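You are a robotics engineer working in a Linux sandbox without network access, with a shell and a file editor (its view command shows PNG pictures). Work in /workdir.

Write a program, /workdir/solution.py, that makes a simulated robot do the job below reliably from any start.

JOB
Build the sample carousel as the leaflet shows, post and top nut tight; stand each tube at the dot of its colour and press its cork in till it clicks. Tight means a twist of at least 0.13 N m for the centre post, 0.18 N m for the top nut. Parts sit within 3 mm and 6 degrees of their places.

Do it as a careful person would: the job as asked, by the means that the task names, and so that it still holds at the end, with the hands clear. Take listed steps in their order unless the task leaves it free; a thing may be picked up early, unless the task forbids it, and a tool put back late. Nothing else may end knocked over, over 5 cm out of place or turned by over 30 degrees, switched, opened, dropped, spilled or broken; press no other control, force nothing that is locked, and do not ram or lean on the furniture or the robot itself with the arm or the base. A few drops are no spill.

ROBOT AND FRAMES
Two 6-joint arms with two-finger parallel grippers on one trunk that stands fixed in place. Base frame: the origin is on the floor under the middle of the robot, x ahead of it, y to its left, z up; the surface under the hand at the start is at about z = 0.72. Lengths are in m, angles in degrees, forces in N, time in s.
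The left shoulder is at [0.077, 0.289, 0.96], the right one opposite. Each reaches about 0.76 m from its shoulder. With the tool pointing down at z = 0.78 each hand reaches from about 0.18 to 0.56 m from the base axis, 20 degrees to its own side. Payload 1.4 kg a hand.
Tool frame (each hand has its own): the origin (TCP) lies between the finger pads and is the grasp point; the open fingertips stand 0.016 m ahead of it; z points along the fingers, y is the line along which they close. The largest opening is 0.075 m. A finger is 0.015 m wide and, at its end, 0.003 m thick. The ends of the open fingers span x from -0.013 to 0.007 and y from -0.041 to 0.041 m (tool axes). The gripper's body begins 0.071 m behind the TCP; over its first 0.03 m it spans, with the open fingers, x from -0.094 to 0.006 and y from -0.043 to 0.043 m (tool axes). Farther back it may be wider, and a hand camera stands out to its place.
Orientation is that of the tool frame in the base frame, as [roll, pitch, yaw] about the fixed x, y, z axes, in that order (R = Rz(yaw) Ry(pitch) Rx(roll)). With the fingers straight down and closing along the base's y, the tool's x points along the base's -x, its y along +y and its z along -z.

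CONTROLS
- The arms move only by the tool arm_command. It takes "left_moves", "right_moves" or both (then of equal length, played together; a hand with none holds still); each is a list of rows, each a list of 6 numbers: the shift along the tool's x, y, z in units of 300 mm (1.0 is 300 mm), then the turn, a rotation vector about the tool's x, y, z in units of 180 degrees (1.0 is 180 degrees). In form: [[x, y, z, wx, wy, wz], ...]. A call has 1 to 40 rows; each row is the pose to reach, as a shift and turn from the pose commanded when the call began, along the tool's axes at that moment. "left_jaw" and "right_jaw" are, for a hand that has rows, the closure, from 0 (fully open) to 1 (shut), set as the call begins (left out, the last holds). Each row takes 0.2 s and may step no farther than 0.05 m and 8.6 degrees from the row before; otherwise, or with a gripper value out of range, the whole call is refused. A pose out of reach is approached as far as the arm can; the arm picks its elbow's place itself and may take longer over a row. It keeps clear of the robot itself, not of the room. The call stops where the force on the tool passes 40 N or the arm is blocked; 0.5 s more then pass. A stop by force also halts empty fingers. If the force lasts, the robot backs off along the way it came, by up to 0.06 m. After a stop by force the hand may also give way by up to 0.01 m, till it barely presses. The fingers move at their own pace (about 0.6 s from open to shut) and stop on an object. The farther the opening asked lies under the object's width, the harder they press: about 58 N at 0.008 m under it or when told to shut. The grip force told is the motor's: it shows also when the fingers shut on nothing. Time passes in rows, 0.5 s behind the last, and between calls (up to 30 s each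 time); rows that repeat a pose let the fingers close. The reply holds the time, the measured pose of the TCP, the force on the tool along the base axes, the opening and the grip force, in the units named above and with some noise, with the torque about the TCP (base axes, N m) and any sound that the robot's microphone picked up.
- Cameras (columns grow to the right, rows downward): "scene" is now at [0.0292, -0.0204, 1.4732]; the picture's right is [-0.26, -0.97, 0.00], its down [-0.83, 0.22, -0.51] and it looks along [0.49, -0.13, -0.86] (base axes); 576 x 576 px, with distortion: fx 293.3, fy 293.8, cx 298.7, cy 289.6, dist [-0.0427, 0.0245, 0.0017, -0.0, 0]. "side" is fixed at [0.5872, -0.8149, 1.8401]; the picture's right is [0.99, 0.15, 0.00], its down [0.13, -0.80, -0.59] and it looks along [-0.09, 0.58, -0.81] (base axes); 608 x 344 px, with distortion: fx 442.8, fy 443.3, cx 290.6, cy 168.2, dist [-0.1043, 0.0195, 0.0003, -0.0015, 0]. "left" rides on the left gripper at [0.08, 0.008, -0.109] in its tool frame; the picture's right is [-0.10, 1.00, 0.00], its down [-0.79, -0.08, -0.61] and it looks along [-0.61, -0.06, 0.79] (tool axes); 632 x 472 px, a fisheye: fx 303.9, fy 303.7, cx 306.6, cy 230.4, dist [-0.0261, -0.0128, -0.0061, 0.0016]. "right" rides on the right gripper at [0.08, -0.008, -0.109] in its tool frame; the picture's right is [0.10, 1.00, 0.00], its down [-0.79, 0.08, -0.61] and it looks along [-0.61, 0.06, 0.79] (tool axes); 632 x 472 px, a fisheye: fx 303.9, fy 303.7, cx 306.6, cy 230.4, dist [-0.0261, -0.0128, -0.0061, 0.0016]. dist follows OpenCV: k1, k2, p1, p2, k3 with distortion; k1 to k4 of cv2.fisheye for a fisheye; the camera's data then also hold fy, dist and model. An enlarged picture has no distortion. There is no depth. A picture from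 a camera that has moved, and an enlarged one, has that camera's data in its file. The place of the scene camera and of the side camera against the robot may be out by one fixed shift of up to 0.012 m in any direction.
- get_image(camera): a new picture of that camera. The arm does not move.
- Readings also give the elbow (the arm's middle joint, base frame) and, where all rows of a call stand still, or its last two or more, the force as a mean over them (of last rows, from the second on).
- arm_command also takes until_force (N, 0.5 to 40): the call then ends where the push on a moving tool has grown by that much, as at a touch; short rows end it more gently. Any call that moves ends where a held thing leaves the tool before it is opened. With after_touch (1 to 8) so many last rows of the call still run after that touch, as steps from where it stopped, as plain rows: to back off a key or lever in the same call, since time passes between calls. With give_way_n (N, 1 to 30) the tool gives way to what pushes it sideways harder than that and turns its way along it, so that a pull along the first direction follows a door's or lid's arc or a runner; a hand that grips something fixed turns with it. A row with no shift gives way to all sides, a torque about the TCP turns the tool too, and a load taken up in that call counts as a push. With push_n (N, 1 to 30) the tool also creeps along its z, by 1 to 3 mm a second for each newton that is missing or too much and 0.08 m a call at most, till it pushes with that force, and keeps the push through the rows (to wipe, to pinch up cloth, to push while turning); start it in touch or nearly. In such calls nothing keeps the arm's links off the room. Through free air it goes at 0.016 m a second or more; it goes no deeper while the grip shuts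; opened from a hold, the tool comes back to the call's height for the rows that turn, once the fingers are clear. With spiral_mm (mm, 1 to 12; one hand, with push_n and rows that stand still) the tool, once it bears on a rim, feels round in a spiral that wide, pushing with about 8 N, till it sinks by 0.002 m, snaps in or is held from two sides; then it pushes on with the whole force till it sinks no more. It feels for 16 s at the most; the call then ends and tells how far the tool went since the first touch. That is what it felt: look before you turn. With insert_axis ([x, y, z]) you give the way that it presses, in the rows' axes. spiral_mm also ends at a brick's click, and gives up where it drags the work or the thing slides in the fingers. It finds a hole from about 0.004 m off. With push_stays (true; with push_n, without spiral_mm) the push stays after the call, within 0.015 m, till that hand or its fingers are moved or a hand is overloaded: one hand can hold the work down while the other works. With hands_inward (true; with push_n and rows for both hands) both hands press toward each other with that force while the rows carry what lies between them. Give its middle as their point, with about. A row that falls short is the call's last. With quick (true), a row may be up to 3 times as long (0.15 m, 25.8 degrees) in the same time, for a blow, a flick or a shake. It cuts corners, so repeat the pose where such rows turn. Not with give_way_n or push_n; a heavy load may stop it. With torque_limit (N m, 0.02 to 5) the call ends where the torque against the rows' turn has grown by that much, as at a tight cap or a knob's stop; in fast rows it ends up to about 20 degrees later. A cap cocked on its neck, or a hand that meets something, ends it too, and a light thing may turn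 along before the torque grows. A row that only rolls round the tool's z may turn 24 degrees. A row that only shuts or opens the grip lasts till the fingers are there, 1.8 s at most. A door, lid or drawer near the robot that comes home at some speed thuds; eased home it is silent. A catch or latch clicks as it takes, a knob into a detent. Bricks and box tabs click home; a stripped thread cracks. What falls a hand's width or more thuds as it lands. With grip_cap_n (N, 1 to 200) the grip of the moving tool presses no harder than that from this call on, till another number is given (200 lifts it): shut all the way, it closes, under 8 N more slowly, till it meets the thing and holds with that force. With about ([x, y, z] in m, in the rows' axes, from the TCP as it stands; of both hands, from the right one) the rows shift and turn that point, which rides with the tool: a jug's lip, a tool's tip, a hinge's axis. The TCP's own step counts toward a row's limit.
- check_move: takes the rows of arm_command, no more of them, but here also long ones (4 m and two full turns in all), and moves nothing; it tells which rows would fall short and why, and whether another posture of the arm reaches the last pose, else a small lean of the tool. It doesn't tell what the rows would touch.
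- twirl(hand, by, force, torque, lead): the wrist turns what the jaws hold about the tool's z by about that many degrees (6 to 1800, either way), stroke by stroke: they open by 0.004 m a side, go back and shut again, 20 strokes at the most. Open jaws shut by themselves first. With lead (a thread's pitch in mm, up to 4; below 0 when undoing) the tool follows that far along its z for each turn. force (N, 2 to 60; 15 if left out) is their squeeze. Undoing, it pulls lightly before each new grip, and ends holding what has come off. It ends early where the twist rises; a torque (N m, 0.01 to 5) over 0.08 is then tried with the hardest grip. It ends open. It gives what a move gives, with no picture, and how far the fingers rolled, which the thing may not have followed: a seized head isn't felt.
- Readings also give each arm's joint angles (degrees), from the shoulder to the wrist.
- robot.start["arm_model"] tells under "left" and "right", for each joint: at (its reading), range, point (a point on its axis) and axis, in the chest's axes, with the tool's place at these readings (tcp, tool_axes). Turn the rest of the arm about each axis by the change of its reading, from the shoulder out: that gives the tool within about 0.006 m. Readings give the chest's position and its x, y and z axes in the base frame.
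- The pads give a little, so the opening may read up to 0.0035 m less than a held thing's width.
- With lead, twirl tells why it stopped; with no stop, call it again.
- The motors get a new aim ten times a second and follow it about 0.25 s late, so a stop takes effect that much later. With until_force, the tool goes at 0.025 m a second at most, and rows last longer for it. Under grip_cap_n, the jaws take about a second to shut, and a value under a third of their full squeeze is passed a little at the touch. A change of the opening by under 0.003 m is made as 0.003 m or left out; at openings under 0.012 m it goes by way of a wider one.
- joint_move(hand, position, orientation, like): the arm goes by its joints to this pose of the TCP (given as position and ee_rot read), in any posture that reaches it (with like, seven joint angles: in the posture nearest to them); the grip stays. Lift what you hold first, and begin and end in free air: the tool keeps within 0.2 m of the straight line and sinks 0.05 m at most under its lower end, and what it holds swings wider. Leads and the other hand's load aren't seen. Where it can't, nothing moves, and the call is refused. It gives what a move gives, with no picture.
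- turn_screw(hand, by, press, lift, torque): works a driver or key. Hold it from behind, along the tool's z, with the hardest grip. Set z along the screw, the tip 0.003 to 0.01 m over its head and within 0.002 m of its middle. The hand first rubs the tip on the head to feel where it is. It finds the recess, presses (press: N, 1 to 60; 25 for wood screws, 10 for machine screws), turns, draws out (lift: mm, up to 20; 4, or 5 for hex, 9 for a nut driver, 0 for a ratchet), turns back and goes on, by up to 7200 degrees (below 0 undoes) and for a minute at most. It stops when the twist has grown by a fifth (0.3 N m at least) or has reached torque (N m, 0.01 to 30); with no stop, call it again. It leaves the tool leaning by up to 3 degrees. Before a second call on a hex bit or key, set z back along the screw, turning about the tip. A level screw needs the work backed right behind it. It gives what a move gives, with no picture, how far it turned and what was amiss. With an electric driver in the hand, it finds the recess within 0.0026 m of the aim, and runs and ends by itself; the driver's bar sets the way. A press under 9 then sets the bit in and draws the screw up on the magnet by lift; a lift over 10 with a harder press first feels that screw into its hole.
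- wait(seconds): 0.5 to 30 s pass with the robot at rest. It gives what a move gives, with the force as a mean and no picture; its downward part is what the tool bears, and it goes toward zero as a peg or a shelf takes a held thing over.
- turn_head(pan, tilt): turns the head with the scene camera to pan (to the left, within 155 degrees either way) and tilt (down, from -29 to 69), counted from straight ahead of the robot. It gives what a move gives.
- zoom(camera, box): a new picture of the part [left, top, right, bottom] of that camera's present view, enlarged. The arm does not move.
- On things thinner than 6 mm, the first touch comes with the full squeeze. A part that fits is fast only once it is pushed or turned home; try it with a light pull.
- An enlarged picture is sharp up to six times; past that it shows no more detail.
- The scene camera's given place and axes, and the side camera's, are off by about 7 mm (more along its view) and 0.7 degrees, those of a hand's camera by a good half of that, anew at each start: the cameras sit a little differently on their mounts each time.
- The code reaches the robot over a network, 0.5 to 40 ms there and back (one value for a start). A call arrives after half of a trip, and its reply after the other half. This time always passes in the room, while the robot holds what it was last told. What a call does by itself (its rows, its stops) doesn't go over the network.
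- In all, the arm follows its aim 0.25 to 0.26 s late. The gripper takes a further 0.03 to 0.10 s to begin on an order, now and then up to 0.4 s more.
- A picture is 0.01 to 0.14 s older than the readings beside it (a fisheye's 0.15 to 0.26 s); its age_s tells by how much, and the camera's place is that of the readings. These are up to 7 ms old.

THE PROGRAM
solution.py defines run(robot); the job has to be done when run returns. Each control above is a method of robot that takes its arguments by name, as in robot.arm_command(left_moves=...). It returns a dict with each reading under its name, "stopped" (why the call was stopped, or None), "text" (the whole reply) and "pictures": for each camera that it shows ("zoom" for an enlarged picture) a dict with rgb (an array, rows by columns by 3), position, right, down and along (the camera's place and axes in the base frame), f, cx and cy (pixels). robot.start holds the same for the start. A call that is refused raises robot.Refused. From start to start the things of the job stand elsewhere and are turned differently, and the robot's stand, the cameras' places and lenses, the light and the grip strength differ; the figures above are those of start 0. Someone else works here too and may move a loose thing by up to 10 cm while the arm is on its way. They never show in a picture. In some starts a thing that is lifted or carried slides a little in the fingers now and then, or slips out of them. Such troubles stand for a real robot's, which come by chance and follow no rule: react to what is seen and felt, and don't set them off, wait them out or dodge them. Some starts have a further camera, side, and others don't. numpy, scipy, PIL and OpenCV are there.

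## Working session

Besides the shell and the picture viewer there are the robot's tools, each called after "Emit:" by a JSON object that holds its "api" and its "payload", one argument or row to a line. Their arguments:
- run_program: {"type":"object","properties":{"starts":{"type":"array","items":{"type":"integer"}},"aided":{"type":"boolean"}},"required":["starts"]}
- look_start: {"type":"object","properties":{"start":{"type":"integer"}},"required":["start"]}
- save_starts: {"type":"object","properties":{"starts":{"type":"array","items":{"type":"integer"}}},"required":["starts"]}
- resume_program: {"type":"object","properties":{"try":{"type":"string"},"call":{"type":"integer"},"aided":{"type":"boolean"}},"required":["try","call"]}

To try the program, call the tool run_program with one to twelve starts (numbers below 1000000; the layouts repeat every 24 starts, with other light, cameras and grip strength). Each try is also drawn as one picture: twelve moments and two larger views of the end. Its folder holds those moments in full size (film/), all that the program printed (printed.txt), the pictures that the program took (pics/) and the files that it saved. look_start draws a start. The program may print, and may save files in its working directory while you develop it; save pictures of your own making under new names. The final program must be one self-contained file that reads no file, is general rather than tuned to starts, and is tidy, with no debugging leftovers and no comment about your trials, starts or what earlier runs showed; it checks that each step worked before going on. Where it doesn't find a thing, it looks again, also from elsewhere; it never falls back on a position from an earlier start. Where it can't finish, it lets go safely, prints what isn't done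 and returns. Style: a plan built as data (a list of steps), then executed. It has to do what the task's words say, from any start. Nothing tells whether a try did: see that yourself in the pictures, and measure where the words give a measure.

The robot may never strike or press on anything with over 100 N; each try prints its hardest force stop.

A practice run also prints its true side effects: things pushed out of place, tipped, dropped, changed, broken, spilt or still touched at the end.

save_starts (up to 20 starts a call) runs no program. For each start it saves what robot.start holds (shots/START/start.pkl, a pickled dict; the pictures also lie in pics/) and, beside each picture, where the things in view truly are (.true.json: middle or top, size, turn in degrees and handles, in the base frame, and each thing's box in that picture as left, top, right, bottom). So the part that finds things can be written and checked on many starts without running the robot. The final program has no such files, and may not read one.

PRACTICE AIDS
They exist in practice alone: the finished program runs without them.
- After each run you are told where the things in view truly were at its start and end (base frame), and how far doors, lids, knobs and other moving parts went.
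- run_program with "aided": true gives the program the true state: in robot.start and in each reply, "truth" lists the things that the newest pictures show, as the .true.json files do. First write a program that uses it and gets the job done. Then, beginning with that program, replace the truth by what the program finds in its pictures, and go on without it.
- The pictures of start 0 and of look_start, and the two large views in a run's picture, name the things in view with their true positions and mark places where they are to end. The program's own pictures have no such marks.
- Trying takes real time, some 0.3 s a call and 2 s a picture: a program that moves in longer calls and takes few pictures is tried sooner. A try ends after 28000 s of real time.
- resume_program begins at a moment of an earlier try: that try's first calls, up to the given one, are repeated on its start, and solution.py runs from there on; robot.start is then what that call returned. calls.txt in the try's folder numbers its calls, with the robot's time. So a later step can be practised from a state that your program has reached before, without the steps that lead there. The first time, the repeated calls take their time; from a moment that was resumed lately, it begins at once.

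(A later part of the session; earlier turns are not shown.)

```bash
cd /workdir && cat src/40_world.py src/45_survey.py
```

```text
# ---------------------------------------------------------------------------
# What stands where, and ways for the hands that touch none of it
# ---------------------------------------------------------------------------

SHOULDER_PLATE = np.array([[-0.11, -0.425, 0.815], [0.145, 0.425, 0.85]])
BOARDS_BEHIND, BOARDS_TOP = 0.135, 0.995  # the leaflet and a second board lean away behind the base
OVER_ALL = TABLE + 0.16
GRAZE = 0.004  # heights are known so well that this much room above things is counted in addition


@dataclass(eq=False)
class Thing:
    kind: str
    shape: Shape
    pose: np.ndarray
    placed: bool = False
    examined: bool = False
    spare_grip: "Grip" = None

    @property
    def place(self):
        return self.pose[:3, 3]

    @property
    def middle(self):
        return carry(self.pose, self.shape.height / 2 * UP)

    @property
    def grip(self):
        return self.spare_grip or GRIPS[self.shape]

    @property
    def headroom(self):
        """How far over the grip the fingertips are well clear of the part."""
        return self.shape.height - self.grip.height + 0.03

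    @property
    def upright(self):
        return self.pose[2, 2] > 0.9

    def balls(self, pose):
        """Spheres (x, y, z, radius) that stand for the part when it is carried or lies."""
        radius, height = self.shape.radius, self.shape.height
        if radius > height:
            return np.c_[carry(pose, np.r_[ring(radius - 0.003, 0.003, 20), [0.003 * UP]]), np.full(21, 0.003)]
        heights = np.linspace(radius, max(radius, height - radius), 5)
        return np.c_[carry(pose, heights[:, None] * UP), np.full(5, radius)]

    def posts(self):
        """Upright cylinders (x, y, radius, top) that enclose the part where it is."""
        if self.upright:
            return [(*self.place[:2], radius, self.place[2] + top) for radius, _, top in self.shape.drums()]
        return [(x, y, radius + 0.001, z + radius) for x, y, z, radius in self.balls(self.pose)]

    def overlaps(self, other):
        mine, theirs = np.array(self.posts()), np.array(other.posts())
        apart = np.linalg.norm(mine[:, None, :2] - theirs[:, :2], axis=2) - mine[:, 2:3] - theirs[:, 2]
        return apart.min() < -0.008


@lru_cache
def gripper_balls(opening):
    """Spheres (x, y, z, radius) in the tool's frame that stand for fingers, body, wrist and camera."""
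    balls = [(x, y, -0.085, 0.02) for x in (-0.012, -0.044, -0.076) for y in (-0.028, 0, 0.028)]
    balls += [(x, y, -0.072, 0.016) for x in (-0.012, -0.044, -0.076) for y in (-0.072, -0.05, 0.05, 0.072)]
    balls += [(-0.044, 0, -0.125, 0.038), (0.087, 0, -0.116, 0.02), (0.055, 0, -0.118, 0.01), (0.03, 0, -0.118, 0.01)]
    for z in (0.0145, 0.007, -0.001, -0.011, -0.024, -0.04, -0.06):
        radius = np.interp(z, FINGER_LENGTH, FINGER_THICKNESS) / 2
        for x in np.linspace(FINGER_FRONT - radius, np.interp(z, FINGER_LENGTH, FINGER_BACK) + radius, 4):
            balls += [(x, side * (opening / 2 + radius), z, radius) for side in (-1, 1)]
    return np.array(balls)


def arm_balls(links, pose, gripper):
    """Spheres that stand for forearm, wrist motors and gripper."""
    elbow, wrist, side, roll = (T[:3, 3] for T in links[2:6])
    centres = np.r_[np.linspace(elbow, wrist, 5)[2:], [side, roll, carry(links[4], 0.07 * UP)]]
    return np.r_[np.c_[centres, [0.042] * 5 + [0.038]], np.c_[carry(pose, gripper[:, :3]), gripper[:, 3]]]


def parking(hand):
    """The read pose in which a hand waits."""
    return frame(tool_axes(-15 * hand.sign, 0), [0.22, hand.sign * 0.26, 0.98])


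def route(hand, A, B):
    """Poses from A to B, swinging round the shoulder, eased at both ends; without A."""
    def coordinates(T):
        bearing = hand.bearing(T[:3, 3])
        R = about(UP, -bearing) @ T[:3, :3] @ tool_axes(0, 0)
        return np.r_[bearing, length((T[:3, 3] - hand.root)[:2]), T[2, 3],
                     Rotation.from_matrix(R).as_euler("ZYX", degrees=True)]

    def between(share):
        bearing, radius, z, *angles = a + share * (b - a)
        R = about(UP, bearing) @ Rotation.from_euler("ZYX", angles, degrees=True).as_matrix() @ tool_axes(0, 0)
        return frame(R, np.r_[(hand.root + radius * toward(bearing))[:2], z])

    if max(gap(A, B)) < 1e-4:
        return []
    a, b = coordinates(A), coordinates(B)
    shares = np.linspace(0, 1, 9)
    coarse = [between(share) for share in shares]
    swings = np.abs(np.diff([hand.joints(pose) for pose in coarse], axis=0)).max(1).clip(0, 30)
    rows = np.cumsum([0] + [max(*np.divide(gap(P, Q), (0.04, 7.5)), swing / 10, 1e-3)
                            for P, Q, swing in zip(coarse, coarse[1:], swings)])
    pace = np.r_[0.5, np.ones(math.ceil(rows[-1]) - 1), 0.5]
    return [between(share) for share in np.interp(np.cumsum(pace) / pace.sum(), rows / rows[-1], shares)]


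def overpasses(start, goal):
    """Corners for ways straight up, across and straight down, ever higher."""
    for height in np.arange(min(start[2, 3], goal[2, 3]), max(start[2, 3], goal[2, 3], 0.96) + 0.03, 0.025):
        yield [shifted(T, max(0.0, height - T[2, 3]) * UP) for T in (start, goal)]


def detours(hand, start, goal):
    """Corners for ways that swerve at random, and at last for those that begin with a return to the parking pose."""
    chance = np.random.default_rng(0)
    for _ in range(200):
        A, B = (shifted(T, chance.uniform([-0.08, -0.08, 0], [0.05, 0.08, 0.15]) * chance.random()) for T in (start, goal))
        across = route(hand, A, B)
        middle = shifted(across[len(across) // 2], chance.uniform([-0.12, -0.1, -0.03], [0.1, 0.1, 0.14]))
        yield [A, turned(middle, about(UP, chance.uniform(-30, 30)), middle[:3, 3]), B]
    yield from overpasses(parking(hand), goal)


class World:
    """The things on the table and the two hands, of which one is parked while the other works."""

    def __init__(self, hands):
        self.hands = hands
        self.parked_balls = {hand: arm_balls(hand.links(hand.joints(parking(hand))), parking(hand),
                                             gripper_balls(FULL_OPENING)) for hand in hands}
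        self.things = []
        self.may_lie, self.misses, self.corked = {"post"}, [], set()
        self.clutter, self.bare = np.zeros((0, 4)), np.zeros((0, 2))
        self.floor, self.first_extent, self.boards = OVER_ALL, None, None
        self.directions = ring(1.0, 0, 8)[:, :2]
        self.extent = 0.6 * self.directions[:, 0] + 0.28 * np.abs(self.directions[:, 1])

    def resting(self, *ignore):
        held = [hand.load for hand in self.hands]
        return [thing for thing in self.things if thing not in ignore and thing not in held]

    def loose(self, kind):
        return [thing for thing in self.things if thing.kind == kind and not thing.placed]

    def get(self, kind):
        for thing in self.things:
            if thing.kind == kind:
                return thing
        raise Trouble(f"the {kind} is not to be seen")

    def miss(self, thing):
        """Notes that a part is not where it was thought to be, or cannot be taken there."""
        thing.placed = thing.examined = False
        self.misses.append((thing.kind, thing.middle))

    def trust(self, thing):
        """How likely a part is at a place: less so where it has been missed before, or far from where the parts began."""
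        misses = sum(kind == thing.kind and length(place - thing.middle) < 0.025 for kind, place in self.misses)
        astray = (self.directions @ thing.middle[:2] - self.first_extent).max() if self.boards else 0.0
        return 0.5 ** (misses + max(0.0, astray) / 0.1)

    def outline(self):
        """How far the parts reach in each direction."""
        posts = np.array([post for thing in self.things for post in thing.posts()])
        return (posts[:, :2] @ self.directions.T + posts[:, 2:3]).max(0) + [0, 0.04] * 4

    def fence(self, table_yaw):
        """Takes the parts' outline, along the table's edges, as the limit beyond which unknown things may stand."""
        if self.boards is None:
            self.directions = (ring(1.0, 0, 8) @ about(UP, table_yaw).T)[:, :2]
            self.first_extent = self.outline()
            base = self.directions @ self.get("base").place[:2]
            behind = np.argmin(self.first_extent - base)
            self.boards = self.directions[behind], base[behind] + BOARDS_BEHIND
        self.extent, self.floor = np.maximum(self.first_extent, self.outline()), TABLE

    def apart(self, balls, ignore=()):
        """Each sphere's distance from the things on the table."""
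        posts = np.array([post for thing in self.resting(*ignore) for post in thing.posts()] + list(self.clutter))
        posts = posts.reshape(-1, 4)
        aside = np.linalg.norm(balls[:, None, :2] - posts[:, :2], axis=2) - posts[:, 2]
        above = balls[:, 2:3] - posts[:, 3] + GRAZE
        distances = np.hypot(aside.clip(0), above.clip(0)) + np.maximum(aside, above).clip(None, 0)
        return distances.min(1, initial=1.0) - balls[:, 3]

    def room(self, balls, ignore=()):
        """Each sphere's distance from the table, the things on it, the boards and the fence."""
        centres, radii = balls[:, :3], balls[:, 3]
        leeway = np.interp(centres[:, 2] - TABLE, [0.02, 0.08, 0.3, 0.34], [0.025, 0.06, 0.06, 0.09])
        shoulders = np.max([self.directions @ hand.root[:2] for hand in self.hands], axis=0)
        limits = np.maximum(self.extent + leeway[:, None], shoulders + 0.08)
        distances = [centres[:, 2] - self.floor + GRAZE, (limits - centres[:, :2] @ self.directions.T).min(1)]
        if self.boards:
            behind, limit = self.boards
            distances.append(np.hypot((limit - centres[:, :2] @ behind).clip(0), (centres[:, 2] - BOARDS_TOP).clip(0)))
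        return np.minimum(np.min(distances, axis=0) - radii, self.apart(balls, ignore))

    def own_room(self, hand, balls, links):
        """The spheres' room from the robot itself, beyond what it insists on. It reckons that by its readings."""
        centres, others = balls[:, :3], self.parked_balls[self.other(hand)]
        shoulder, elbow = links[1][:3, 3], links[2][:3, 3]
        upper_arm = np.r_[np.linspace(hand.root - 0.06 * UP, shoulder, 5), np.linspace(shoulder, elbow, 10)]
        distances = [np.linalg.norm(centres - centres.clip(*SHOULDER_PLATE), axis=1) - 0.018,
                     np.linalg.norm(centres[:, None] - upper_arm, axis=2).min(1) - 0.032,
                     (np.linalg.norm(centres[:, None] - others[:, :3], axis=2) - others[:, 3]).min(1) - 0.027]
        return np.min(distances - balls[:, 3])

    def clearance(self, hand, poses, opening, ignore=(), with_load=False, postures=None, slack=3.0):
        """The least room that the arm has at any of the poses; negative if one leaves its joints too little slack."""
        gripper, all_balls, least = gripper_balls(opening), [], math.inf
        for pose, joints in zip(poses, postures or map(hand.posture, poses)):
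            if hand.slack(joints) < slack:
                return -1.0
            balls, links = arm_balls(hand.links(joints, hand.flaws), pose, gripper), hand.links(joints)
            if with_load and hand.load:
                balls = np.r_[balls, hand.load.balls(pose @ hand.load_pose)]
            as_read = np.c_[carry(links[-1] @ inverse(pose), balls[:, :3]), balls[:, 3]]
            least = min(least, self.own_room(hand, as_read, links))
            all_balls.append(balls)
        return float(min(least, self.room(np.concatenate(all_balls), ignore).min()))

    def other(self, hand):
        return self.hands[self.hands[0] is hand]

    def way(self, hand, goal, opening):
        """Poses that lead to the goal as directly as is well clear of everything; or None."""
        start = hand.pose
        room = partial(self.clearance, hand, opening=opening, with_load=True)

        def no_worse_than(end):
            """A test of the leg next to one end of the way, where room may be short."""
            room_there = partial(room, slack=min(3.0, hand.slack(hand.posture(end)) - 1))
            need = min(0.002, room_there([end]) - 0.002)
            return lambda leg: not leg or room_there(leg) > need

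        def ways(all_corners):
            for corners in all_corners:
                if room(corners) > 0:
                    up, *legs, down = (route(hand, A, B) for A, B in zip([start] + corners, corners + [goal]))
                    across = sum(legs, [])
                    clear = room(corners[:1] + across)
                    if clear > 0 and leaves(up) and arrives(down):
                        yield clear - 0.0001 * len(up + down), up + across + down or [goal]

        if room([goal], slack=0) < -0.01:
            return None
        leaves, arrives = no_worse_than(start), no_worse_than(goal)
        best = best_of(ways(overpasses(start, goal)), 0.014)
        return best_of(itertools.chain([best], ways(detours(hand, start, goal))), 0.006)[1]

    def move(self, hand, goal, opening=None):
        hand.goal = goal
        for _ in range(3):
            poses = self.way(hand, goal, hand.opening if opening is None else opening)
            if poses is None:
                raise Trouble(f"no free way for the {hand.side} hand")
            hand.anchor()
            hand.play([hand.to_read(pose) for pose in poses], opening)
            hand.come_to_rest()
            distance, angle = gap(hand.pose, goal)
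            if distance < 0.015 and angle < 4:
                return
        raise Trouble(f"the {hand.side} hand does not get where it should")

    def park(self, hand):
        if gap(hand.read, parking(hand))[0] > 0.02:
            self.move(hand, parking(hand) @ hand.distortion(parking(hand)))

    def travel(self, hand, goal, opening=None):
        self.park(self.other(hand))
        self.move(hand, goal, opening)


def viewpoint(hand, target, axes, distance, off_axis=12.0):
    """The tool's pose from which its camera sees the target at a distance, off_axis degrees from the fingers' way."""
    sight = axes @ about([0, 1, 0], -off_axis) @ UP
    return frame(axes, target - distance * sight - axes @ hand.eye[:3, 3])


# ---------------------------------------------------------------------------
# Finding the loose parts by colour and outline in several views
# ---------------------------------------------------------------------------

@dataclass(frozen=True)
class Kind:
    """How a part looks. tint: logs of its brightness, red over green and yellow over blue, against the table's."""

    shape: Shape
    tint: tuple
    core: tuple  # radius, foot and top of the region that shows this tint
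    count: int = 1
    spread: float = 0.04
    shading: float = 0.5

    @property
    def middle(self):
        return (self.core[1] + self.core[2]) / 2

    def core_points(self):
        radius, foot, top = self.core
        return np.concatenate([ring(radius, z, 8) for z in np.linspace(foot, top, 3)])

    def likeness(self, tints):
        strength = length(self.tint[1:])
        a, b = unit(self.tint[1:])
        scales = np.array([[1 / self.shading, 0, 0], np.r_[0, a, b] / (self.spread + 0.3 * strength),
                           np.r_[0, -b, a] / (self.spread + 0.08 * strength)], np.float32)
        return np.exp(-0.5 * (((tints - np.float32(self.tint)) @ scales.T) ** 2).sum(-1))


LABELS = {"green": (-0.7, -0.3, 0.28), "yellow": (-0.35, 0.2, 1.07), "red": (-0.9, 0.85, 0.48),
          "purple": (-0.35, 0.3, -0.39), "orange": (-0.5, 0.55, 1.0), "blue": (-0.55, -0.35, -0.66),
          "pink": (-0.2, 0.45, 0.04)}
KINDS = {"disc": Kind(DISC, (0.19, 0.18, 0.34), (0.03, 0.004, 0.006)),
         **{f"{colour} tube": Kind(TUBE, tint, (0.008, 0.033, 0.055), shading=0.75) for colour, tint in LABELS.items()},
         "post": Kind(POST, (-0.1, 0.2, 0.75), (0.007, 0.008, 0.044)),
         "nut": Kind(NUT, (-0.6, 0.27, 0.24), (0.009, 0.016, 0.03)),
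         "cork": Kind(CORK, (-0.05, 0.27, 0.45), (0.01, 0.016, 0.024), 7)}
BARE_TABLE = Kind(None, (0, 0.01, 0.02), None, spread=0.1)


def resting_poses(kind, place, step=None):
    """The ways in which a part may stand at a place; with a step in degrees, also those in which it may lie there."""
    foot = np.r_[place[:2], TABLE]
    if kind.shape is DISC:
        return [frame(about(UP, yaw), foot) for yaw in np.arange(0, 360 / 7, 360 / 7 / 12)]
    poses = [frame(p=foot)]
    for yaw in range(0, 360, step) if step else ():
        R = about(UP, yaw) @ about([0, 1, 0], 90)
        poses.append(frame(R, foot + kind.shape.radius * UP - R[:, 2] * kind.middle))
    return poses


def doubt_at_rest(shape, pose):
    """How far a part that rests on the table or in the rack may be from its supposed pose."""
    if pose[2, 2] > 0.9:
        return [0.01, 0.01, 0.002 if shape is TUBE else 0.001, 0.003, 0.003, 0.1 if shape in (BASE, DISC) else 1e-6]
    return [0.001, 0.01, 0.01, 0.2, 0.003, 1e-6]


def not_racked(things):
    """The things that cannot be standing in the rack."""
    return [thing for thing in things if thing.shape is not TUBE or not thing.upright]


class Survey:
    """Wide views of the table from several places."""

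    def __init__(self, views, base):
        self.plan = Plan(base[:2, 3] - [0.36, 0.5], base[:2, 3] + [0.45, 0.56], 0.003)
        for view in views:
            self.mask(view)
        cells = self.plan.points(TABLE)
        distance = np.linalg.norm(cells - base[:3, 3], axis=2)
        bare = (distance > 0.105) & (distance < 0.17) & ((cells - base[:3, 3]) @ base[:3, 3] < -0.02)
        for _ in range(2):
            self.views, self.tints = [], []
            for view in views:
                self.add(view, cells[bare][::3])
            bare = (self.likeness(BARE_TABLE, cells) > 0.45) & (distance < 0.4)

    @staticmethod
    def mask(view):
        """Marks the gripper and the dark corners of the lens as blind."""
        pixels = np.moveaxis(np.mgrid[2:view.size[0]:4, 2:view.size[1]:4], 0, -1)
        off_centre = np.linalg.norm(pixels - view.centre, axis=2) > 0.97 * view.focal[0]
        covered = gripper_hides(view, carry(view.camera, view.rays(pixels.reshape(-1, 2))), 0.003)
        view.blind = cv2.resize((off_centre | covered.reshape(off_centre.shape)).T.astype(np.float32), tuple(view.size))

    def add(self, view, bare_points):
        """Takes in a view, its colours measured against those of the bare table."""
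        pixels = view.project(bare_points)
        pixels = pixels[view.shows(pixels, 3)]
        if len(pixels) >= 50:
            logs = np.log(view.smooth(0.8) + 8)
            red, green, blue = np.moveaxis(logs - np.median(sample(logs, pixels), axis=0), 2, 0)
            self.tints.append(np.dstack([(red + green + blue) / 3, red - green, (red + green) / 2 - blue]))
            self.views.append(view)

    def likenesses(self, kind, points):
        """Per view, how much the points look like a kind of part, and whether it shows them."""
        pixels = [view.project(points).astype(np.float32) for view in self.views]
        shown = np.array([view.shows(at, 2) for view, at in zip(self.views, pixels)])
        return np.array([kind.likeness(sample(tints, at)) for tints, at in zip(self.tints, pixels)]) * shown, shown

    def likeness(self, kind, points):
        likenesses, shown = self.likenesses(kind, points)
        return likenesses.sum(0) / (shown.sum(0) + 0.7)

    def under(self, things, margin):
        """Which cells of the plan lie under the things."""
        cells = np.zeros(self.plan.xy.shape[:2], bool)
        for x, y, radius, _ in (post for thing in things for post in thing.posts()):
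            cells |= np.linalg.norm(self.plan.xy - [x, y], axis=2) < radius + margin
        return cells

    def candidates(self, kind, height, others):
        """Places at which something at a height over the table has the colour of a kind of part."""
        likeness = self.likeness(kind, self.plan.points(TABLE + height)).astype(np.float32)
        likeness[self.under(others, 0.002)] = 0
        inner, outer = (cv2.GaussianBlur(likeness, (0, 0), size * kind.shape.radius / self.plan.cell)
                        for size in (0.5, 1.5))
        cells = peaks(inner - 0.8 * outer, 6, 0.02)[:4 + 2 * kind.count]
        return [self.plan.place(cell, TABLE) for cell in cells]

    def nearest(self, place):
        """The four views that show a place best."""
        return sorted(self.views, key=lambda view: (not view.shows(view.project(place), 20),
                                                    length(view.camera[:3, 3] - place)))[:4]

    def judge(self, kind, poses, others):
        """A mark for a part near one of several poses at one place, and its best pose there."""
        place = poses[0][:3, 3]
        nearest = self.nearest(place)
        results = [search(kind.shape, pose, nearest, 0.007 if kind.shape.height < 0.05 else 0.009, others)
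                   for pose in poses]
        pose = max(results, key=lambda result: result[1])[0]
        pose = fit(kind.shape, pose, nearest, doubt_at_rest(kind.shape, pose), others, (0.003, 0.0015))[0]
        edges = search(kind.shape, pose, nearest, 0.0008, others)[1]
        pose[2, 3] = max(pose[2, 3], place[2])
        return edges * math.sqrt(self.likeness(kind, carry(pose, kind.core_points())).mean()), pose

    def options(self, name, may_lie, others):
        """Mark and thing for each place at which a kind of part may stand or lie."""
        kind = KINDS[name]
        places = self.candidates(kind, kind.middle, others)
        if kind.shape is DISC:  # its rim tells its middle better than its colour does
            places = [search(DISC, frame(p=place), self.nearest(place), 0.04, others)[0][:3, 3] for place in places]
        trials = [resting_poses(kind, place) for place in places]
        if may_lie and kind.shape is not DISC:
            trials += [resting_poses(kind, place, 12)[1:] for place in self.candidates(kind, kind.shape.radius, others)]
        return [(mark, Thing(name, kind.shape, pose)) for mark, pose in (self.judge(kind, poses, others) for poses in trials)]

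    def find(self, wanted, others, may_lie, trust):
        """The wanted parts, so many of each kind, with their marks; the best mark, times trust, wins each place."""
        options = [option for name in wanted if wanted[name] for option in self.options(name, name in may_lie, others)]
        found, taken = [], list(others)
        for mark, thing in sorted(options, key=lambda option: -option[0] * trust(option[1])):
            if sum(other.kind == thing.kind for other, _ in found) < wanted[thing.kind]:
                if mark > 0.04 and not any(map(thing.overlaps, taken)):
                    found.append((thing, mark))
                    taken.append(thing)
        return found

    def table_yaw(self):
        """The direction across the longest straight edge of the bare table."""
        slopes = np.dstack(np.gradient(self.likeness(BARE_TABLE, self.plan.points(TABLE)))).reshape(-1, 2)

        def sharpness(yaw):
            across = toward(yaw)[:2]
            lines = (self.plan.xy @ across).ravel() / (3 * self.plan.cell)
            return np.square(np.bincount((lines - lines.min()).astype(int), slopes @ across)).sum()

        return max(range(-90, 90), key=sharpness)

    def bare(self, things):
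        """Places between the parts at which the table is bare or has only a part on it."""
        bare = (self.likeness(BARE_TABLE, self.plan.points(TABLE)) > 0.3) | self.under(not_racked(things), 0.015)
        cells = cv2.erode(bare.astype(np.uint8), cv2.getStructuringElement(cv2.MORPH_ELLIPSE, (17, 17)))[::3, ::3] > 0
        places, directions = self.plan.xy[::3, ::3][cells], ring(1.0, 0, 36)[:, :2]
        extent = np.max([directions @ thing.place[:2] for thing in things], axis=0)
        return places[(places @ directions.T < extent).all(1)]

    def clutter(self, things):
        """Upright cylinders (x, y, radius, top) over what else stands between the parts, such as the rack."""
        likenesses, shown = self.likenesses(BARE_TABLE, self.plan.points(TABLE))
        taken = (likenesses.max(0) < 0.1) & (shown.sum(0) >= 2)
        distances = [np.linalg.norm(self.plan.xy - thing.place[:2], axis=2) for thing in things]
        taken &= (np.min(distances, axis=0) < 0.14) & ~self.under(not_racked(things), 0.006)
        cells = cv2.erode(taken.astype(np.uint8), np.ones((7, 7), np.uint8))[::3, ::3] > 0
        places = self.plan.xy[::3, ::3][cells]
        return np.c_[places, np.full(len(places), 0.014), np.full(len(places), TABLE + 0.032)]
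```

```bash
cd /workdir && cat src/50_looking.py
```

```text
# ---------------------------------------------------------------------------
# Getting to know the table
# ---------------------------------------------------------------------------

# x, y (to the hand's own side), z, azimuth (likewise) and lean of the tool for the wide views
LOOKOUTS = ((0.27, 0.26, 1.0, 0, 6), (0.36, 0.26, 1.04, 0, 18), (0.42, 0.21, 1.04, -30, 12),
            (0.42, 0.11, 1.05, 10, 22), (0.31, 0.08, 1.0, 0, 6))


def lookouts(world, hand, aside=0.0):
    """Takes the hand to each of the lookouts that it can reach, shifted outward by `aside`."""
    for x, y, z, azimuth, lean in LOOKOUTS:
        for more in (0, 4, 8, 12):
            pose = frame(tool_axes(azimuth * hand.sign, lean + more), [x, (y + aside) * hand.sign, z])
            if hand.slack(hand.posture(pose)) > 5 and world.way(hand, pose, FULL_OPENING):
                world.travel(hand, pose, FULL_OPENING)
                yield
                break


def find_base(world):
    for hand in world.hands:
        pose = spot_base(hand.look())
        if pose is not None:
            return pose
    for hand in world.hands:
        for _ in lookouts(world, hand):
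            pose = spot_base(hand.look())
            if pose is not None:
                return pose
    raise Trouble("the carousel's base is not to be seen")


def telling_viewpoint(world, hand, calibration):
    """The free viewpoint of the base that would improve the arm's calibration most."""
    target, options = calibration.base[:3, 3] + BASE_TOP * UP, []
    for turn, lean, roll, distance in itertools.product(range(-60, 61, 20), range(0, 51, 10), (-50, 0, 50),
                                                        (0.27, 0.32, 0.38)):
        pose = viewpoint(hand, target, tool_axes(hand.bearing(target) + turn, lean, roll), distance, 14)
        if length(pose[:2, 3]) < length(target[:2]) - 0.03 and pose[2, 3] > world.floor + 0.03:
            read = hand.to_read(pose)
            if hand.slack(hand.joints(read)) > 9:
                options.append((calibration.news(hand, read), pose))
    for _, pose in sorted(options, key=lambda option: -option[0]):
        if world.clearance(hand, [pose], FULL_OPENING) > 0.005 and world.way(hand, pose, FULL_OPENING):
            return pose
    raise Trouble(f"the {hand.side} hand finds no place from which to look at the base")


def calibrate(world):
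    """Calibrates both arms on the base and takes the wide views."""
    calibration, views = Calibration(world.hands, find_base(world)), []

    def measure(hand, margin):
        view = hand.look(BASE.hull(calibration.base, margin))
        sighting = sight_base(view)
        if sighting is not None:
            calibration.add(hand, view.read, sighting)
        return sighting is not None

    for hand in world.hands:
        seen = 0
        for attempt in range(12):
            world.travel(hand, telling_viewpoint(world, hand, calibration), FULL_OPENING)
            seen += measure(hand, 0.005 if seen > 1 else 0.02 + 0.005 * attempt)
            if seen == 7:
                break
        else:
            raise Trouble(f"the {hand.side} camera does not see the base well")
        own = []
        for _ in lookouts(world, hand):
            own.append(hand.look())
            if own[-1].shows(own[-1].project(ring(DOT_CIRCLE, BASE_TOP, 7, calibration.base[:3, 3]))).all():
                measure(hand, 0.005)
        locate_fingers(hand, own)
        views += [(hand, view) for view in own]
    for hand, view in views:
        hand.locate(view)
    world.things.append(Thing("base", BASE, calibration.base, placed=True))
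    return [view for _, view in views]


def take_stock(world, views):
    """Finds all loose parts in the wide views. Those that have not moved keep their closer measured poses."""
    survey = Survey(views, world.get("base").pose)
    known = [thing for thing in world.things if thing.examined and not thing.placed]
    built = [thing for thing in world.things
             if thing.placed or thing in known and thing.upright and thing.place[2] > TABLE + 0.008]
    wanted = {name: kind.count - sum(thing.kind == name for thing in built) for name, kind in KINDS.items()}
    world.things = list(built)
    for thing, _ in survey.find(wanted, built, world.may_lie, world.trust):
        same = [old for old in known if old.kind == thing.kind and length(old.place - thing.place) < 0.008]
        world.things.append(same[0] if same else thing)
    world.clutter = survey.clutter(world.things)
    world.fence(survey.table_yaw())
    world.bare = np.r_[world.bare, survey.bare(world.things)]


def get_to_know(world):
    take_stock(world, calibrate(world))


def vantages(world, target):
    """Takes a hand to one good view of a point after the other."""
    for turns in ((0, -20, 20), (45, 65), (-45, -65)):
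        for hand in sorted(world.hands, key=lambda hand: length(hand.root - target)):
            for lean, turn, distance in itertools.product((15, 0, 30, 45, -15), turns, (0.28, 0.34, 0.4)):
                pose = viewpoint(hand, target, tool_axes(hand.bearing(target) + turn, lean), distance, 18)
                if hand.slack(hand.posture(pose)) > 6 and hand.snagged(pose) < 0.3:
                    if world.clearance(hand, [pose], FULL_OPENING) > 0.01 and world.way(hand, pose, FULL_OPENING):
                        world.travel(hand, pose, FULL_OPENING)
                        yield hand
                        break


def first_sight(hands, look):
    """What look tells for the first of the hands that sees what it looks for."""
    trouble = Trouble("no hand gets a free view")
    for hand in hands:
        try:
            return look(hand)
        except Unseen as unseen:
            trouble = unseen
    raise trouble


def recognise(world, thing, guesses, hand):
    """Looks for a resting part near the guessed poses. Notes where it is, and tells its pose as this hand sees it."""
    shape, others, doubt = thing.shape, world.resting(thing), partial(doubt_at_rest, thing.shape)
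    for radius in (0.012, 0.025):
        view = hand.look(np.concatenate([shape.hull(guess, radius) for guess in guesses]))
        pose, share = sight(shape, guesses, view, radius, doubt, others)
        if share > 0.25:
            if abs(pose[2, 2]) < 0.5:
                pose = right_way_round(shape, pose, KINDS[thing.kind].middle, view, doubt, others)
            like = max(guesses, key=lambda guess: guess[:3, 2] @ pose[:3, 2])
            thing.pose, thing.examined = shifted(pose, (like[2, 3] - pose[2, 3]) * UP), True
            return pose
    world.miss(thing)
    raise Unseen(thing)


def examine(world, thing):
    """A closer look at a part that may lie: the wide views do not tell its ends apart."""
    kind = KINDS[thing.kind]
    middle = carry(thing.pose, kind.middle * UP)
    for hand in itertools.islice(vantages(world, middle), 1):
        recognise(world, thing, [thing.pose] + resting_poses(kind, middle, 10), hand)


def in_the_way(world, hand, view, *ignore):
    """The things that may hide others in a view."""
    held = [Thing(hand.load.kind, hand.load.shape, view.tool @ hand.load_pose)] if hand.load else []
    return world.resting(*ignore) + held


def by_colour(base, view, others):
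    """Of the base's seven poses that look alike but for the dots' colours, the one that the view shows."""
    dots = carry(base, ring(DOT_CIRCLE, BASE_TOP, 7))
    pixels = view.project(dots)
    shown = view.shows(pixels, 4) & ~gripper_hides(view, dots)
    for other in others:
        shown &= ~other.shape.hides(other.pose, dots, view.camera[:3, 3], 0.003)
    hues = hue_saturation(sample(view.smooth(3), pixels))[0]
    misses = [np.abs(wrap(hues - np.roll(list(HUES.values()), step)))[shown].clip(0, 40).sum() + 25 * bool(step)
              for step in range(7)]
    return base @ frame(about(UP, np.argmin(misses) * 360 / 7))


def carousel(world, shapes=(BASE, DISC)):
    """The parts of these shapes that are in place, and their common shape."""
    fixed = [thing for thing in world.things if thing.placed and thing.shape in shapes]
    return fixed, Stack([(thing.shape, inverse(fixed[0].pose) @ thing.pose) for thing in fixed])


def move_carousel(world, pose):
    """Notes a new pose of the base; all that is built so far goes with it."""
    before = world.get("base").pose
    turn = about(UP, heading(pose[:3, 0]) - heading(before[:3, 0]))
    for thing in world.things:
        if thing.placed:
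            thing.pose = shifted(turned(thing.pose, turn, before[:3, 3]), pose[:3, 3] - before[:3, 3])


def see_carousel(world, hand, radius=0.008):
    """Measures where the carousel stands, and tells the view."""
    base = world.get("base")
    view = hand.look(np.concatenate([thing.shape.hull(thing.pose, radius / 2) for thing in world.things if thing.placed]))

    def match(shapes, yaws, heights, reach):
        fixed, stack = carousel(world, shapes)
        guesses = [base.pose @ frame(about(UP, yaw), z * UP) for yaw in yaws for z in heights]
        others = in_the_way(world, hand, view, *fixed)
        return sight(stack, guesses, view, reach, lambda _: [0.005] * 3 + [0.004, 0.004, 0.1], others)[::-1]

    searches = [((BASE, DISC), [0], [0], radius),
                ((BASE, DISC, NUT), (0, -2, 2), (0, -0.002, 0.002, -0.004, 0.004), radius),
                ((BASE, DISC), range(-24, 25, 4), [0], radius),
                ((BASE, DISC), range(-24, 25, 6), [0], 2.5 * radius)]
    share, pose = best_of(itertools.starmap(match, searches), 0.5)
    if share < (0.34 if gap(pose, base.pose)[1] < 6 else 0.45):
        raise Unseen(base)
    move_carousel(world, pose)
    move_carousel(world, by_colour(base.pose, view, in_the_way(world, hand, view, base)))
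    return view


def look_again(world, aside):
    """Finds the carousel and the loose parts anew."""
    world.floor = OVER_ALL
    views = [hand.look() for hand in world.hands for _ in lookouts(world, hand, aside)]
    base = world.get("base")
    move_carousel(world, search(carousel(world)[1], base.pose, views, 0.11)[0])
    first_sight(vantages(world, base.place + 0.04 * UP), partial(see_carousel, world, radius=0.014))
    take_stock(world, views)
```

```bash
cd /workdir && cat src/60_handling.py
```

```text
# ---------------------------------------------------------------------------
# Choosing grips
# ---------------------------------------------------------------------------

LEANS = (0, 8, 16, 24, 32, 40, 48, 52, 56, 60, 64, 68, 72, 76, 84, 92, 100, 110, 120,
         -8, -16, -24, -32, -40, -44, -52, -60, -68, -76, -84, -92, -100, -110, -120)
WORKING_LEANS = (0, 8, 16, 24, 32, 40)
GOOD_HOLD = 15


@dataclass(frozen=True)
class Grip:
    """A point of the pads, `ahead` of the TCP, meets the part's axis at `height`, where the part is `width` wide.

    The fingers come to it with `play` between them, and need so much `room` around them.
    """

    height: float
    ahead: float
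    width: float
    force: float
    play: float = 0.011
    room: float = 0.003

    @property
    def opening(self):
        return self.width + self.play

    def pose(self, part, azimuth, lean):
        """The tool's pose on a part; azimuth and lean count in the part's frame."""
        axes = tool_axes(azimuth, lean)
        return part @ frame(axes, self.height * UP - self.ahead * axes[:, 2])


GRIPS = {POST: Grip(0.040, 0.009, 0.022, 40), DISC: Grip(0.015, 0.009, 0.0225, 40), NUT: Grip(0.0235, 0.005, 0.030, 34),
         TUBE: Grip(0.079, 0.009, 0.025, 30), CORK: Grip(0.019, 0.005, 0.030, 40)}
SPARE_GRIPS = {POST: [{}, {"height": 0.01}, {"height": 0.07, "width": 0.006, "force": 55}],
               TUBE: [{"height": height} for height in (0.087, 0.068, 0.048, 0.028, 0.01)]}


@dataclass(frozen=True)
class Hold:
    hand: Hand
    lean: float
    azimuth: float
    mark: float


def comfort(world, hand, thing, pose, lift=0.0):
    """A mark for a tool pose on a part, from the room around it and in the joints; -inf if it will not do."""
    if pose[2, 2] > -0.2 or hand.slack(hand.joints(pose)) < -5:
        return -math.inf
    poses = [pose, shifted(pose, max(lift, thing.headroom) * UP)]
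    postures = [hand.posture(at) for at in poses]
    slack = min(map(hand.slack, postures))
    room = world.clearance(hand, poses, thing.grip.opening, [thing], postures=postures) if slack > 4 else 0.0
    if room < thing.grip.room:
        return -math.inf
    joints = postures[0]
    wrist_play = math.exp(-((180 - joints[1:4].sum()) / 8) ** 2)  # a wrist that hangs straight down is loose
    return (min(room, 0.012) * 1000 + min(slack, 15) / 2 - abs(joints[5]) / 30 + 12 * (-pose[2, 2] - 1)
            - 3 * wrist_play - 10 * hand.snagged(pose))


def best_hold(world, hand, thing, pose, lean, lift=0.0):
    """The best way for a hand to hold a part that is at a pose, with a given lean."""
    azimuths = heading(-pose[2]) + np.arange(0, 360, 10)
    marks = [comfort(world, hand, thing, thing.grip.pose(pose, azimuth, lean), lift) for azimuth in azimuths]
    return Hold(hand, lean, azimuths[np.argmax(marks)], max(marks))


class Station:
    """A pose at which a part is taken or left."""

    def __init__(self, world, thing, pose, leans=LEANS, lift=0.0):
        self.world, self.pose, self.leans = world, pose, leans
        self.hold = lru_cache(None)(lambda hand, lean: best_hold(world, hand, thing, pose, lean, lift))

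    def link(self, other):
        """A good hold here that also serves at the other station, with the worse of both marks."""
        best = Hold(None, 0, 0, -math.inf)
        for lean, hand in itertools.product(self.leans, self.world.hands):
            if best.mark < GOOD_HOLD and lean in other.leans:
                hold = self.hold(hand, lean)
                if hold.mark > best.mark and other.hold(hand, lean).mark > best.mark:
                    best = replace(hold, mark=min(hold.mark, other.hold(hand, lean).mark))
        return best


def free_spots(world, thing):
    """Places on the bare table with room for the part, the roomiest first."""
    points = np.c_[world.bare, np.full(len(world.bare), TABLE + 0.02)]
    room = world.apart(np.c_[points, np.zeros(len(points))], [thing]) - thing.shape.radius
    spots = []
    for i in np.argsort(-room):
        if room[i] > 0.014 and all(length(points[i] - spot) > 0.03 for spot in spots):
            spots.append(points[i])
    return spots


def next_move(world, thing, seat):
    """How to take a part, and to which station: its seat, else one from which it gets there in two or three, else None."""
    here = Station(world, thing, thing.pose)
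    direct = here.link(seat)
    if direct.mark > 4:
        return direct, seat
    kind, spots = KINDS[thing.kind], free_spots(world, thing)
    standing = [Station(world, thing, resting_poses(kind, spot)[0]) for spot in spots]

    def onward(start):
        marks = ((min(start.link(then).mark, seat.link(then).mark), then) for then in standing if seat.link(then).hand)
        return best_of(marks, 9)

    def options():
        yield direct.mark + 3, seat
        yield onward(here)
        for spot in () if thing.upright else spots[:9]:
            for pose in resting_poses(kind, spot, 30)[1:]:
                via = Station(world, thing, pose)
                if world.apart(thing.balls(pose), [thing]).min() > 0.015 and here.link(via).hand:
                    yield min(here.link(via).mark, onward(via)[0]) - 2, via

    station = best_of(options(), min(4.0, here.link(here).mark - 2))[1]
    return station and here.link(station), station


# ---------------------------------------------------------------------------
# Taking a part, and putting it down
# ---------------------------------------------------------------------------

def load_pose(hand):
    return hand.pose @ hand.load_pose


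def lean_on_load(hand):
    return math.degrees(math.atan2(-hand.load_pose[0, 2], -hand.load_pose[2, 2]))


def carrying(hand, goal, azimuth):
    """The tool's pose in which the load has its foot at the goal and stands along its axis."""
    axes = tool_axes(azimuth, lean_on_load(hand))
    axes = aligning(axes @ hand.load_pose[:3, 2], UP) @ axes
    return goal @ frame(axes, -axes @ hand.load_pose[:3, 3])


def see_load(hand):
    """Measures how the load sits in the fingers, where it may have slid or swung."""
    shape, held = hand.load.shape, hand.load_pose
    view = hand.look(np.r_[shape.hull(load_pose(hand), 0.006), shape.hull(shifted(load_pose(hand), -0.015 * UP))])
    if not hand.holds:
        raise Trouble(f"the {hand.load.kind} has slipped out of the fingers")
    down, pivot = -view.tool[2, :3] * [1, 0, 1], hand.load.grip.ahead * UP
    guesses = [view.tool @ turned(shifted(held, slide * down), about([0, 1, 0], swing), pivot)
               for swing in (0, -7, 7, -14, 14) for slide in (0, -0.004, 0.004, 0.008, 0.012, 0.016, 0.02)]
    doubt = [0.002] * 3 + [0.03, 0.03, 0.05 if shape is DISC else 1e-6]
    pose, share = sight(shape, guesses, view, 0.004, lambda _: doubt)
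    if share < 0.45:
        middle = carry(pose, shape.height / 2 * UP)
        away = unit(middle - view.camera[:3, 3])
        guesses = [shifted(turned(pose, about(view.tool[:3, 1], swing), middle), depth * away)
                   for swing in range(-4, 5, 2) for depth in np.arange(-0.008, 0.009, 0.002)]
        pose, share = sight(shape, [pose] + guesses, view, 0.003, lambda _: doubt)
    if share < 0.25:
        raise Unseen(hand.load)
    hand.load_pose = inverse(view.tool) @ pose


def reach_down(hand, pose):
    """Lowers the open fingers from over a part to their grip on it."""
    hand.anchor()
    hand.follow([shifted(pose, (hand.pose[2, 3] - pose[2, 3] - 0.008) * UP), shifted(pose, 0.006 * UP)])
    if gap(hand.pose, hand.goal)[0] > 0.011:
        raise Trouble(f"something holds the {hand.side} hand back")
    hand.slide(pose, 0.003)
    hand.settle(pose, 0.0015)


def close_on(hand, thing):
    hand.jaws(0, grip_cap_n=thing.grip.force)
    if not -0.004 < hand.opening - thing.grip.width < 0.002:
        raise Trouble(f"the fingers missed the {thing.kind}")


def let_go(hand):
    """Opens the fingers and takes them straight up off the part."""
    thing, hand.load = hand.load, None
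    hand.jaws(thing.grip.opening)
    hand.rise(thing.headroom)


def lift_clear(world, hand, least=0.0):
    """Raises the hand straight up until its load is clear of what it stood in; else leaves the load there."""
    def room(height):
        return world.apart(hand.load.balls(shifted(load_pose(hand), height * UP))).min()

    start, thing = hand.pose, hand.load
    with suppress(Stopped):
        hand.rise(next((height for height in np.arange(least, 0.1, 0.01) if room(height - 0.012) > 0.003), 0.1))
    if room(0) < 0.001:
        if hand.holds:
            hand.slide(start, 0.005)
        thing.pose = load_pose(hand)
        let_go(hand)
        raise Trouble(f"the {thing.kind} does not come free")


def hover(world, thing, hold):
    """Takes the open fingers over a part."""
    pose = thing.grip.pose(thing.pose, hold.azimuth, hold.lean)
    world.travel(hold.hand, shifted(pose, thing.headroom * UP), thing.grip.opening)


def grasp(world, thing, hold, seen):
    """Closes the hovering hand on a part that it has seen at a pose."""
    hand = hold.hand
    try:
        reach_down(hand, thing.grip.pose(seen, hold.azimuth, hold.lean))
        close_on(hand, thing)
    except Trouble:
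        world.miss(thing)
        raise
    hand.load, hand.load_pose, hand.clicked = thing, inverse(hand.pose) @ seen, False


def pick(world, thing, hold):
    """Takes a part and lifts it; False if a closer look shows that the hold does not serve."""
    hand = hold.hand
    hover(world, thing, hold)
    seen = recognise(world, thing, [thing.pose], hand)
    pose = thing.grip.pose(thing.pose, hold.azimuth, hold.lean)
    if gap(hand.pose, pose)[1] > 25 or comfort(world, hand, thing, pose) == -math.inf:
        return False
    grasp(world, thing, hold, seen)
    lift_clear(world, hand, 0.04)
    see_load(hand)
    return True


def put_down(world, hand, goal, azimuth):
    """Leaves the load on the table."""
    world.travel(hand, shifted(carrying(hand, goal, azimuth), 0.03 * UP))
    with suppress(Unseen):
        see_load(hand)
    pose = carrying(hand, goal, azimuth)
    hand.slide(shifted(pose, 0.01 * UP))
    hand.anchor()
    hand.follow([pose], 4.5, 0.004)
    hand.follow([shifted(pose, (hand.pose[2, 3] - pose[2, 3]) * UP)], 1)
    left = load_pose(hand)
    hand.load.pose = frame(aligning(left[:3, 2], goal[:3, 2]) @ left[:3, :3], np.r_[left[:2, 3], goal[2, 3]])
    let_go(hand)


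def set_aside(world, hand):
    """Puts the load down wherever there is room, standing if that can be."""
    lift_clear(world, hand, 0.01)
    thing = hand.load
    poses = [pose for spot in free_spots(world, thing)[:10] for pose in resting_poses(KINDS[thing.kind], spot, 45)]
    options = [(best_hold(world, hand, thing, pose, lean_on_load(hand)), pose) for pose in poses]
    for hold, pose in sorted(options, key=lambda option: -option[0].mark - 20 * option[1][2, 2])[:5]:
        if world.way(hand, shifted(carrying(hand, pose, hold.azimuth), 0.03 * UP), hand.opening):
            return put_down(world, hand, pose, hold.azimuth)
    raise Trouble(f"there is no room to put the {thing.kind} down")


def relay(world, thing, hold, station):
    if pick(world, thing, hold):
        put_down(world, hold.hand, station.pose, station.hold(hold.hand, hold.lean).azimuth)


def pull_out(world, thing):
    """Takes a lying part that is hemmed in wherever barely open fingers get at it, and puts it down in the open."""
    def options():
        for changes in () if thing.upright else SPARE_GRIPS.get(thing.shape, [{}]):
            thing.spare_grip = replace(GRIPS[thing.shape], play=0.007, room=0.0005, **changes)
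            here = Station(world, thing, thing.pose, [lean for lean in LEANS if 52 <= abs(lean) <= 100])
            yield here.link(here).mark, (here.link(here), thing.spare_grip)

    best = best_of(options(), GOOD_HOLD)[1]
    if best is None:
        world.miss(thing)
        raise Trouble(f"no grip takes the {thing.kind} toward its place")
    hold, thing.spare_grip = best
    if pick(world, thing, hold):
        set_aside(world, hold.hand)


def fetch(world, thing, seat):
    """Takes a part in a grip that serves at its seat, by way of other places if need be; tells the hold there."""
    if thing.kind in world.may_lie and not thing.examined:
        examine(world, thing)
    for _ in range(8):
        thing.spare_grip = None
        final = Station(world, thing, seat.pose(world), seat.leans, seat.lift)
        hold, station = next_move(world, thing, final)
        if station is None:
            pull_out(world, thing)
        elif station is not final:
            relay(world, thing, hold, station)
        elif pick(world, thing, hold):
            return final.hold(hold.hand, hold.lean)
    raise Trouble(f"the {thing.kind} does not get to its place")


def hemmed_in(world, cork, pose):
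    """Whether a cork at a pose would be hard to take once the tubes stand in the carousel."""
    later = copy.copy(world)
    later.things = [thing for thing in world.things if thing.shape is CORK]
    later.things.append(Thing("carousel", FINISHED_CAROUSEL, world.get("base").pose))
    station = Station(later, cork, pose)
    return station.link(station).mark < 6


def make_room(world):
    """Moves the corks that the finished carousel would hem in to roomier places."""
    for cork in world.loose("cork"):
        if hemmed_in(world, cork, cork.pose):
            here = Station(world, cork, cork.pose)
            stations = (Station(world, cork, resting_poses(KINDS["cork"], spot)[0]) for spot in free_spots(world, cork))
            _, station = best_of(((here.link(there).mark, there) for there in stations
                                  if not hemmed_in(world, cork, there.pose)), 9)
            if station:
                relay(world, cork, here.link(station), station)
```

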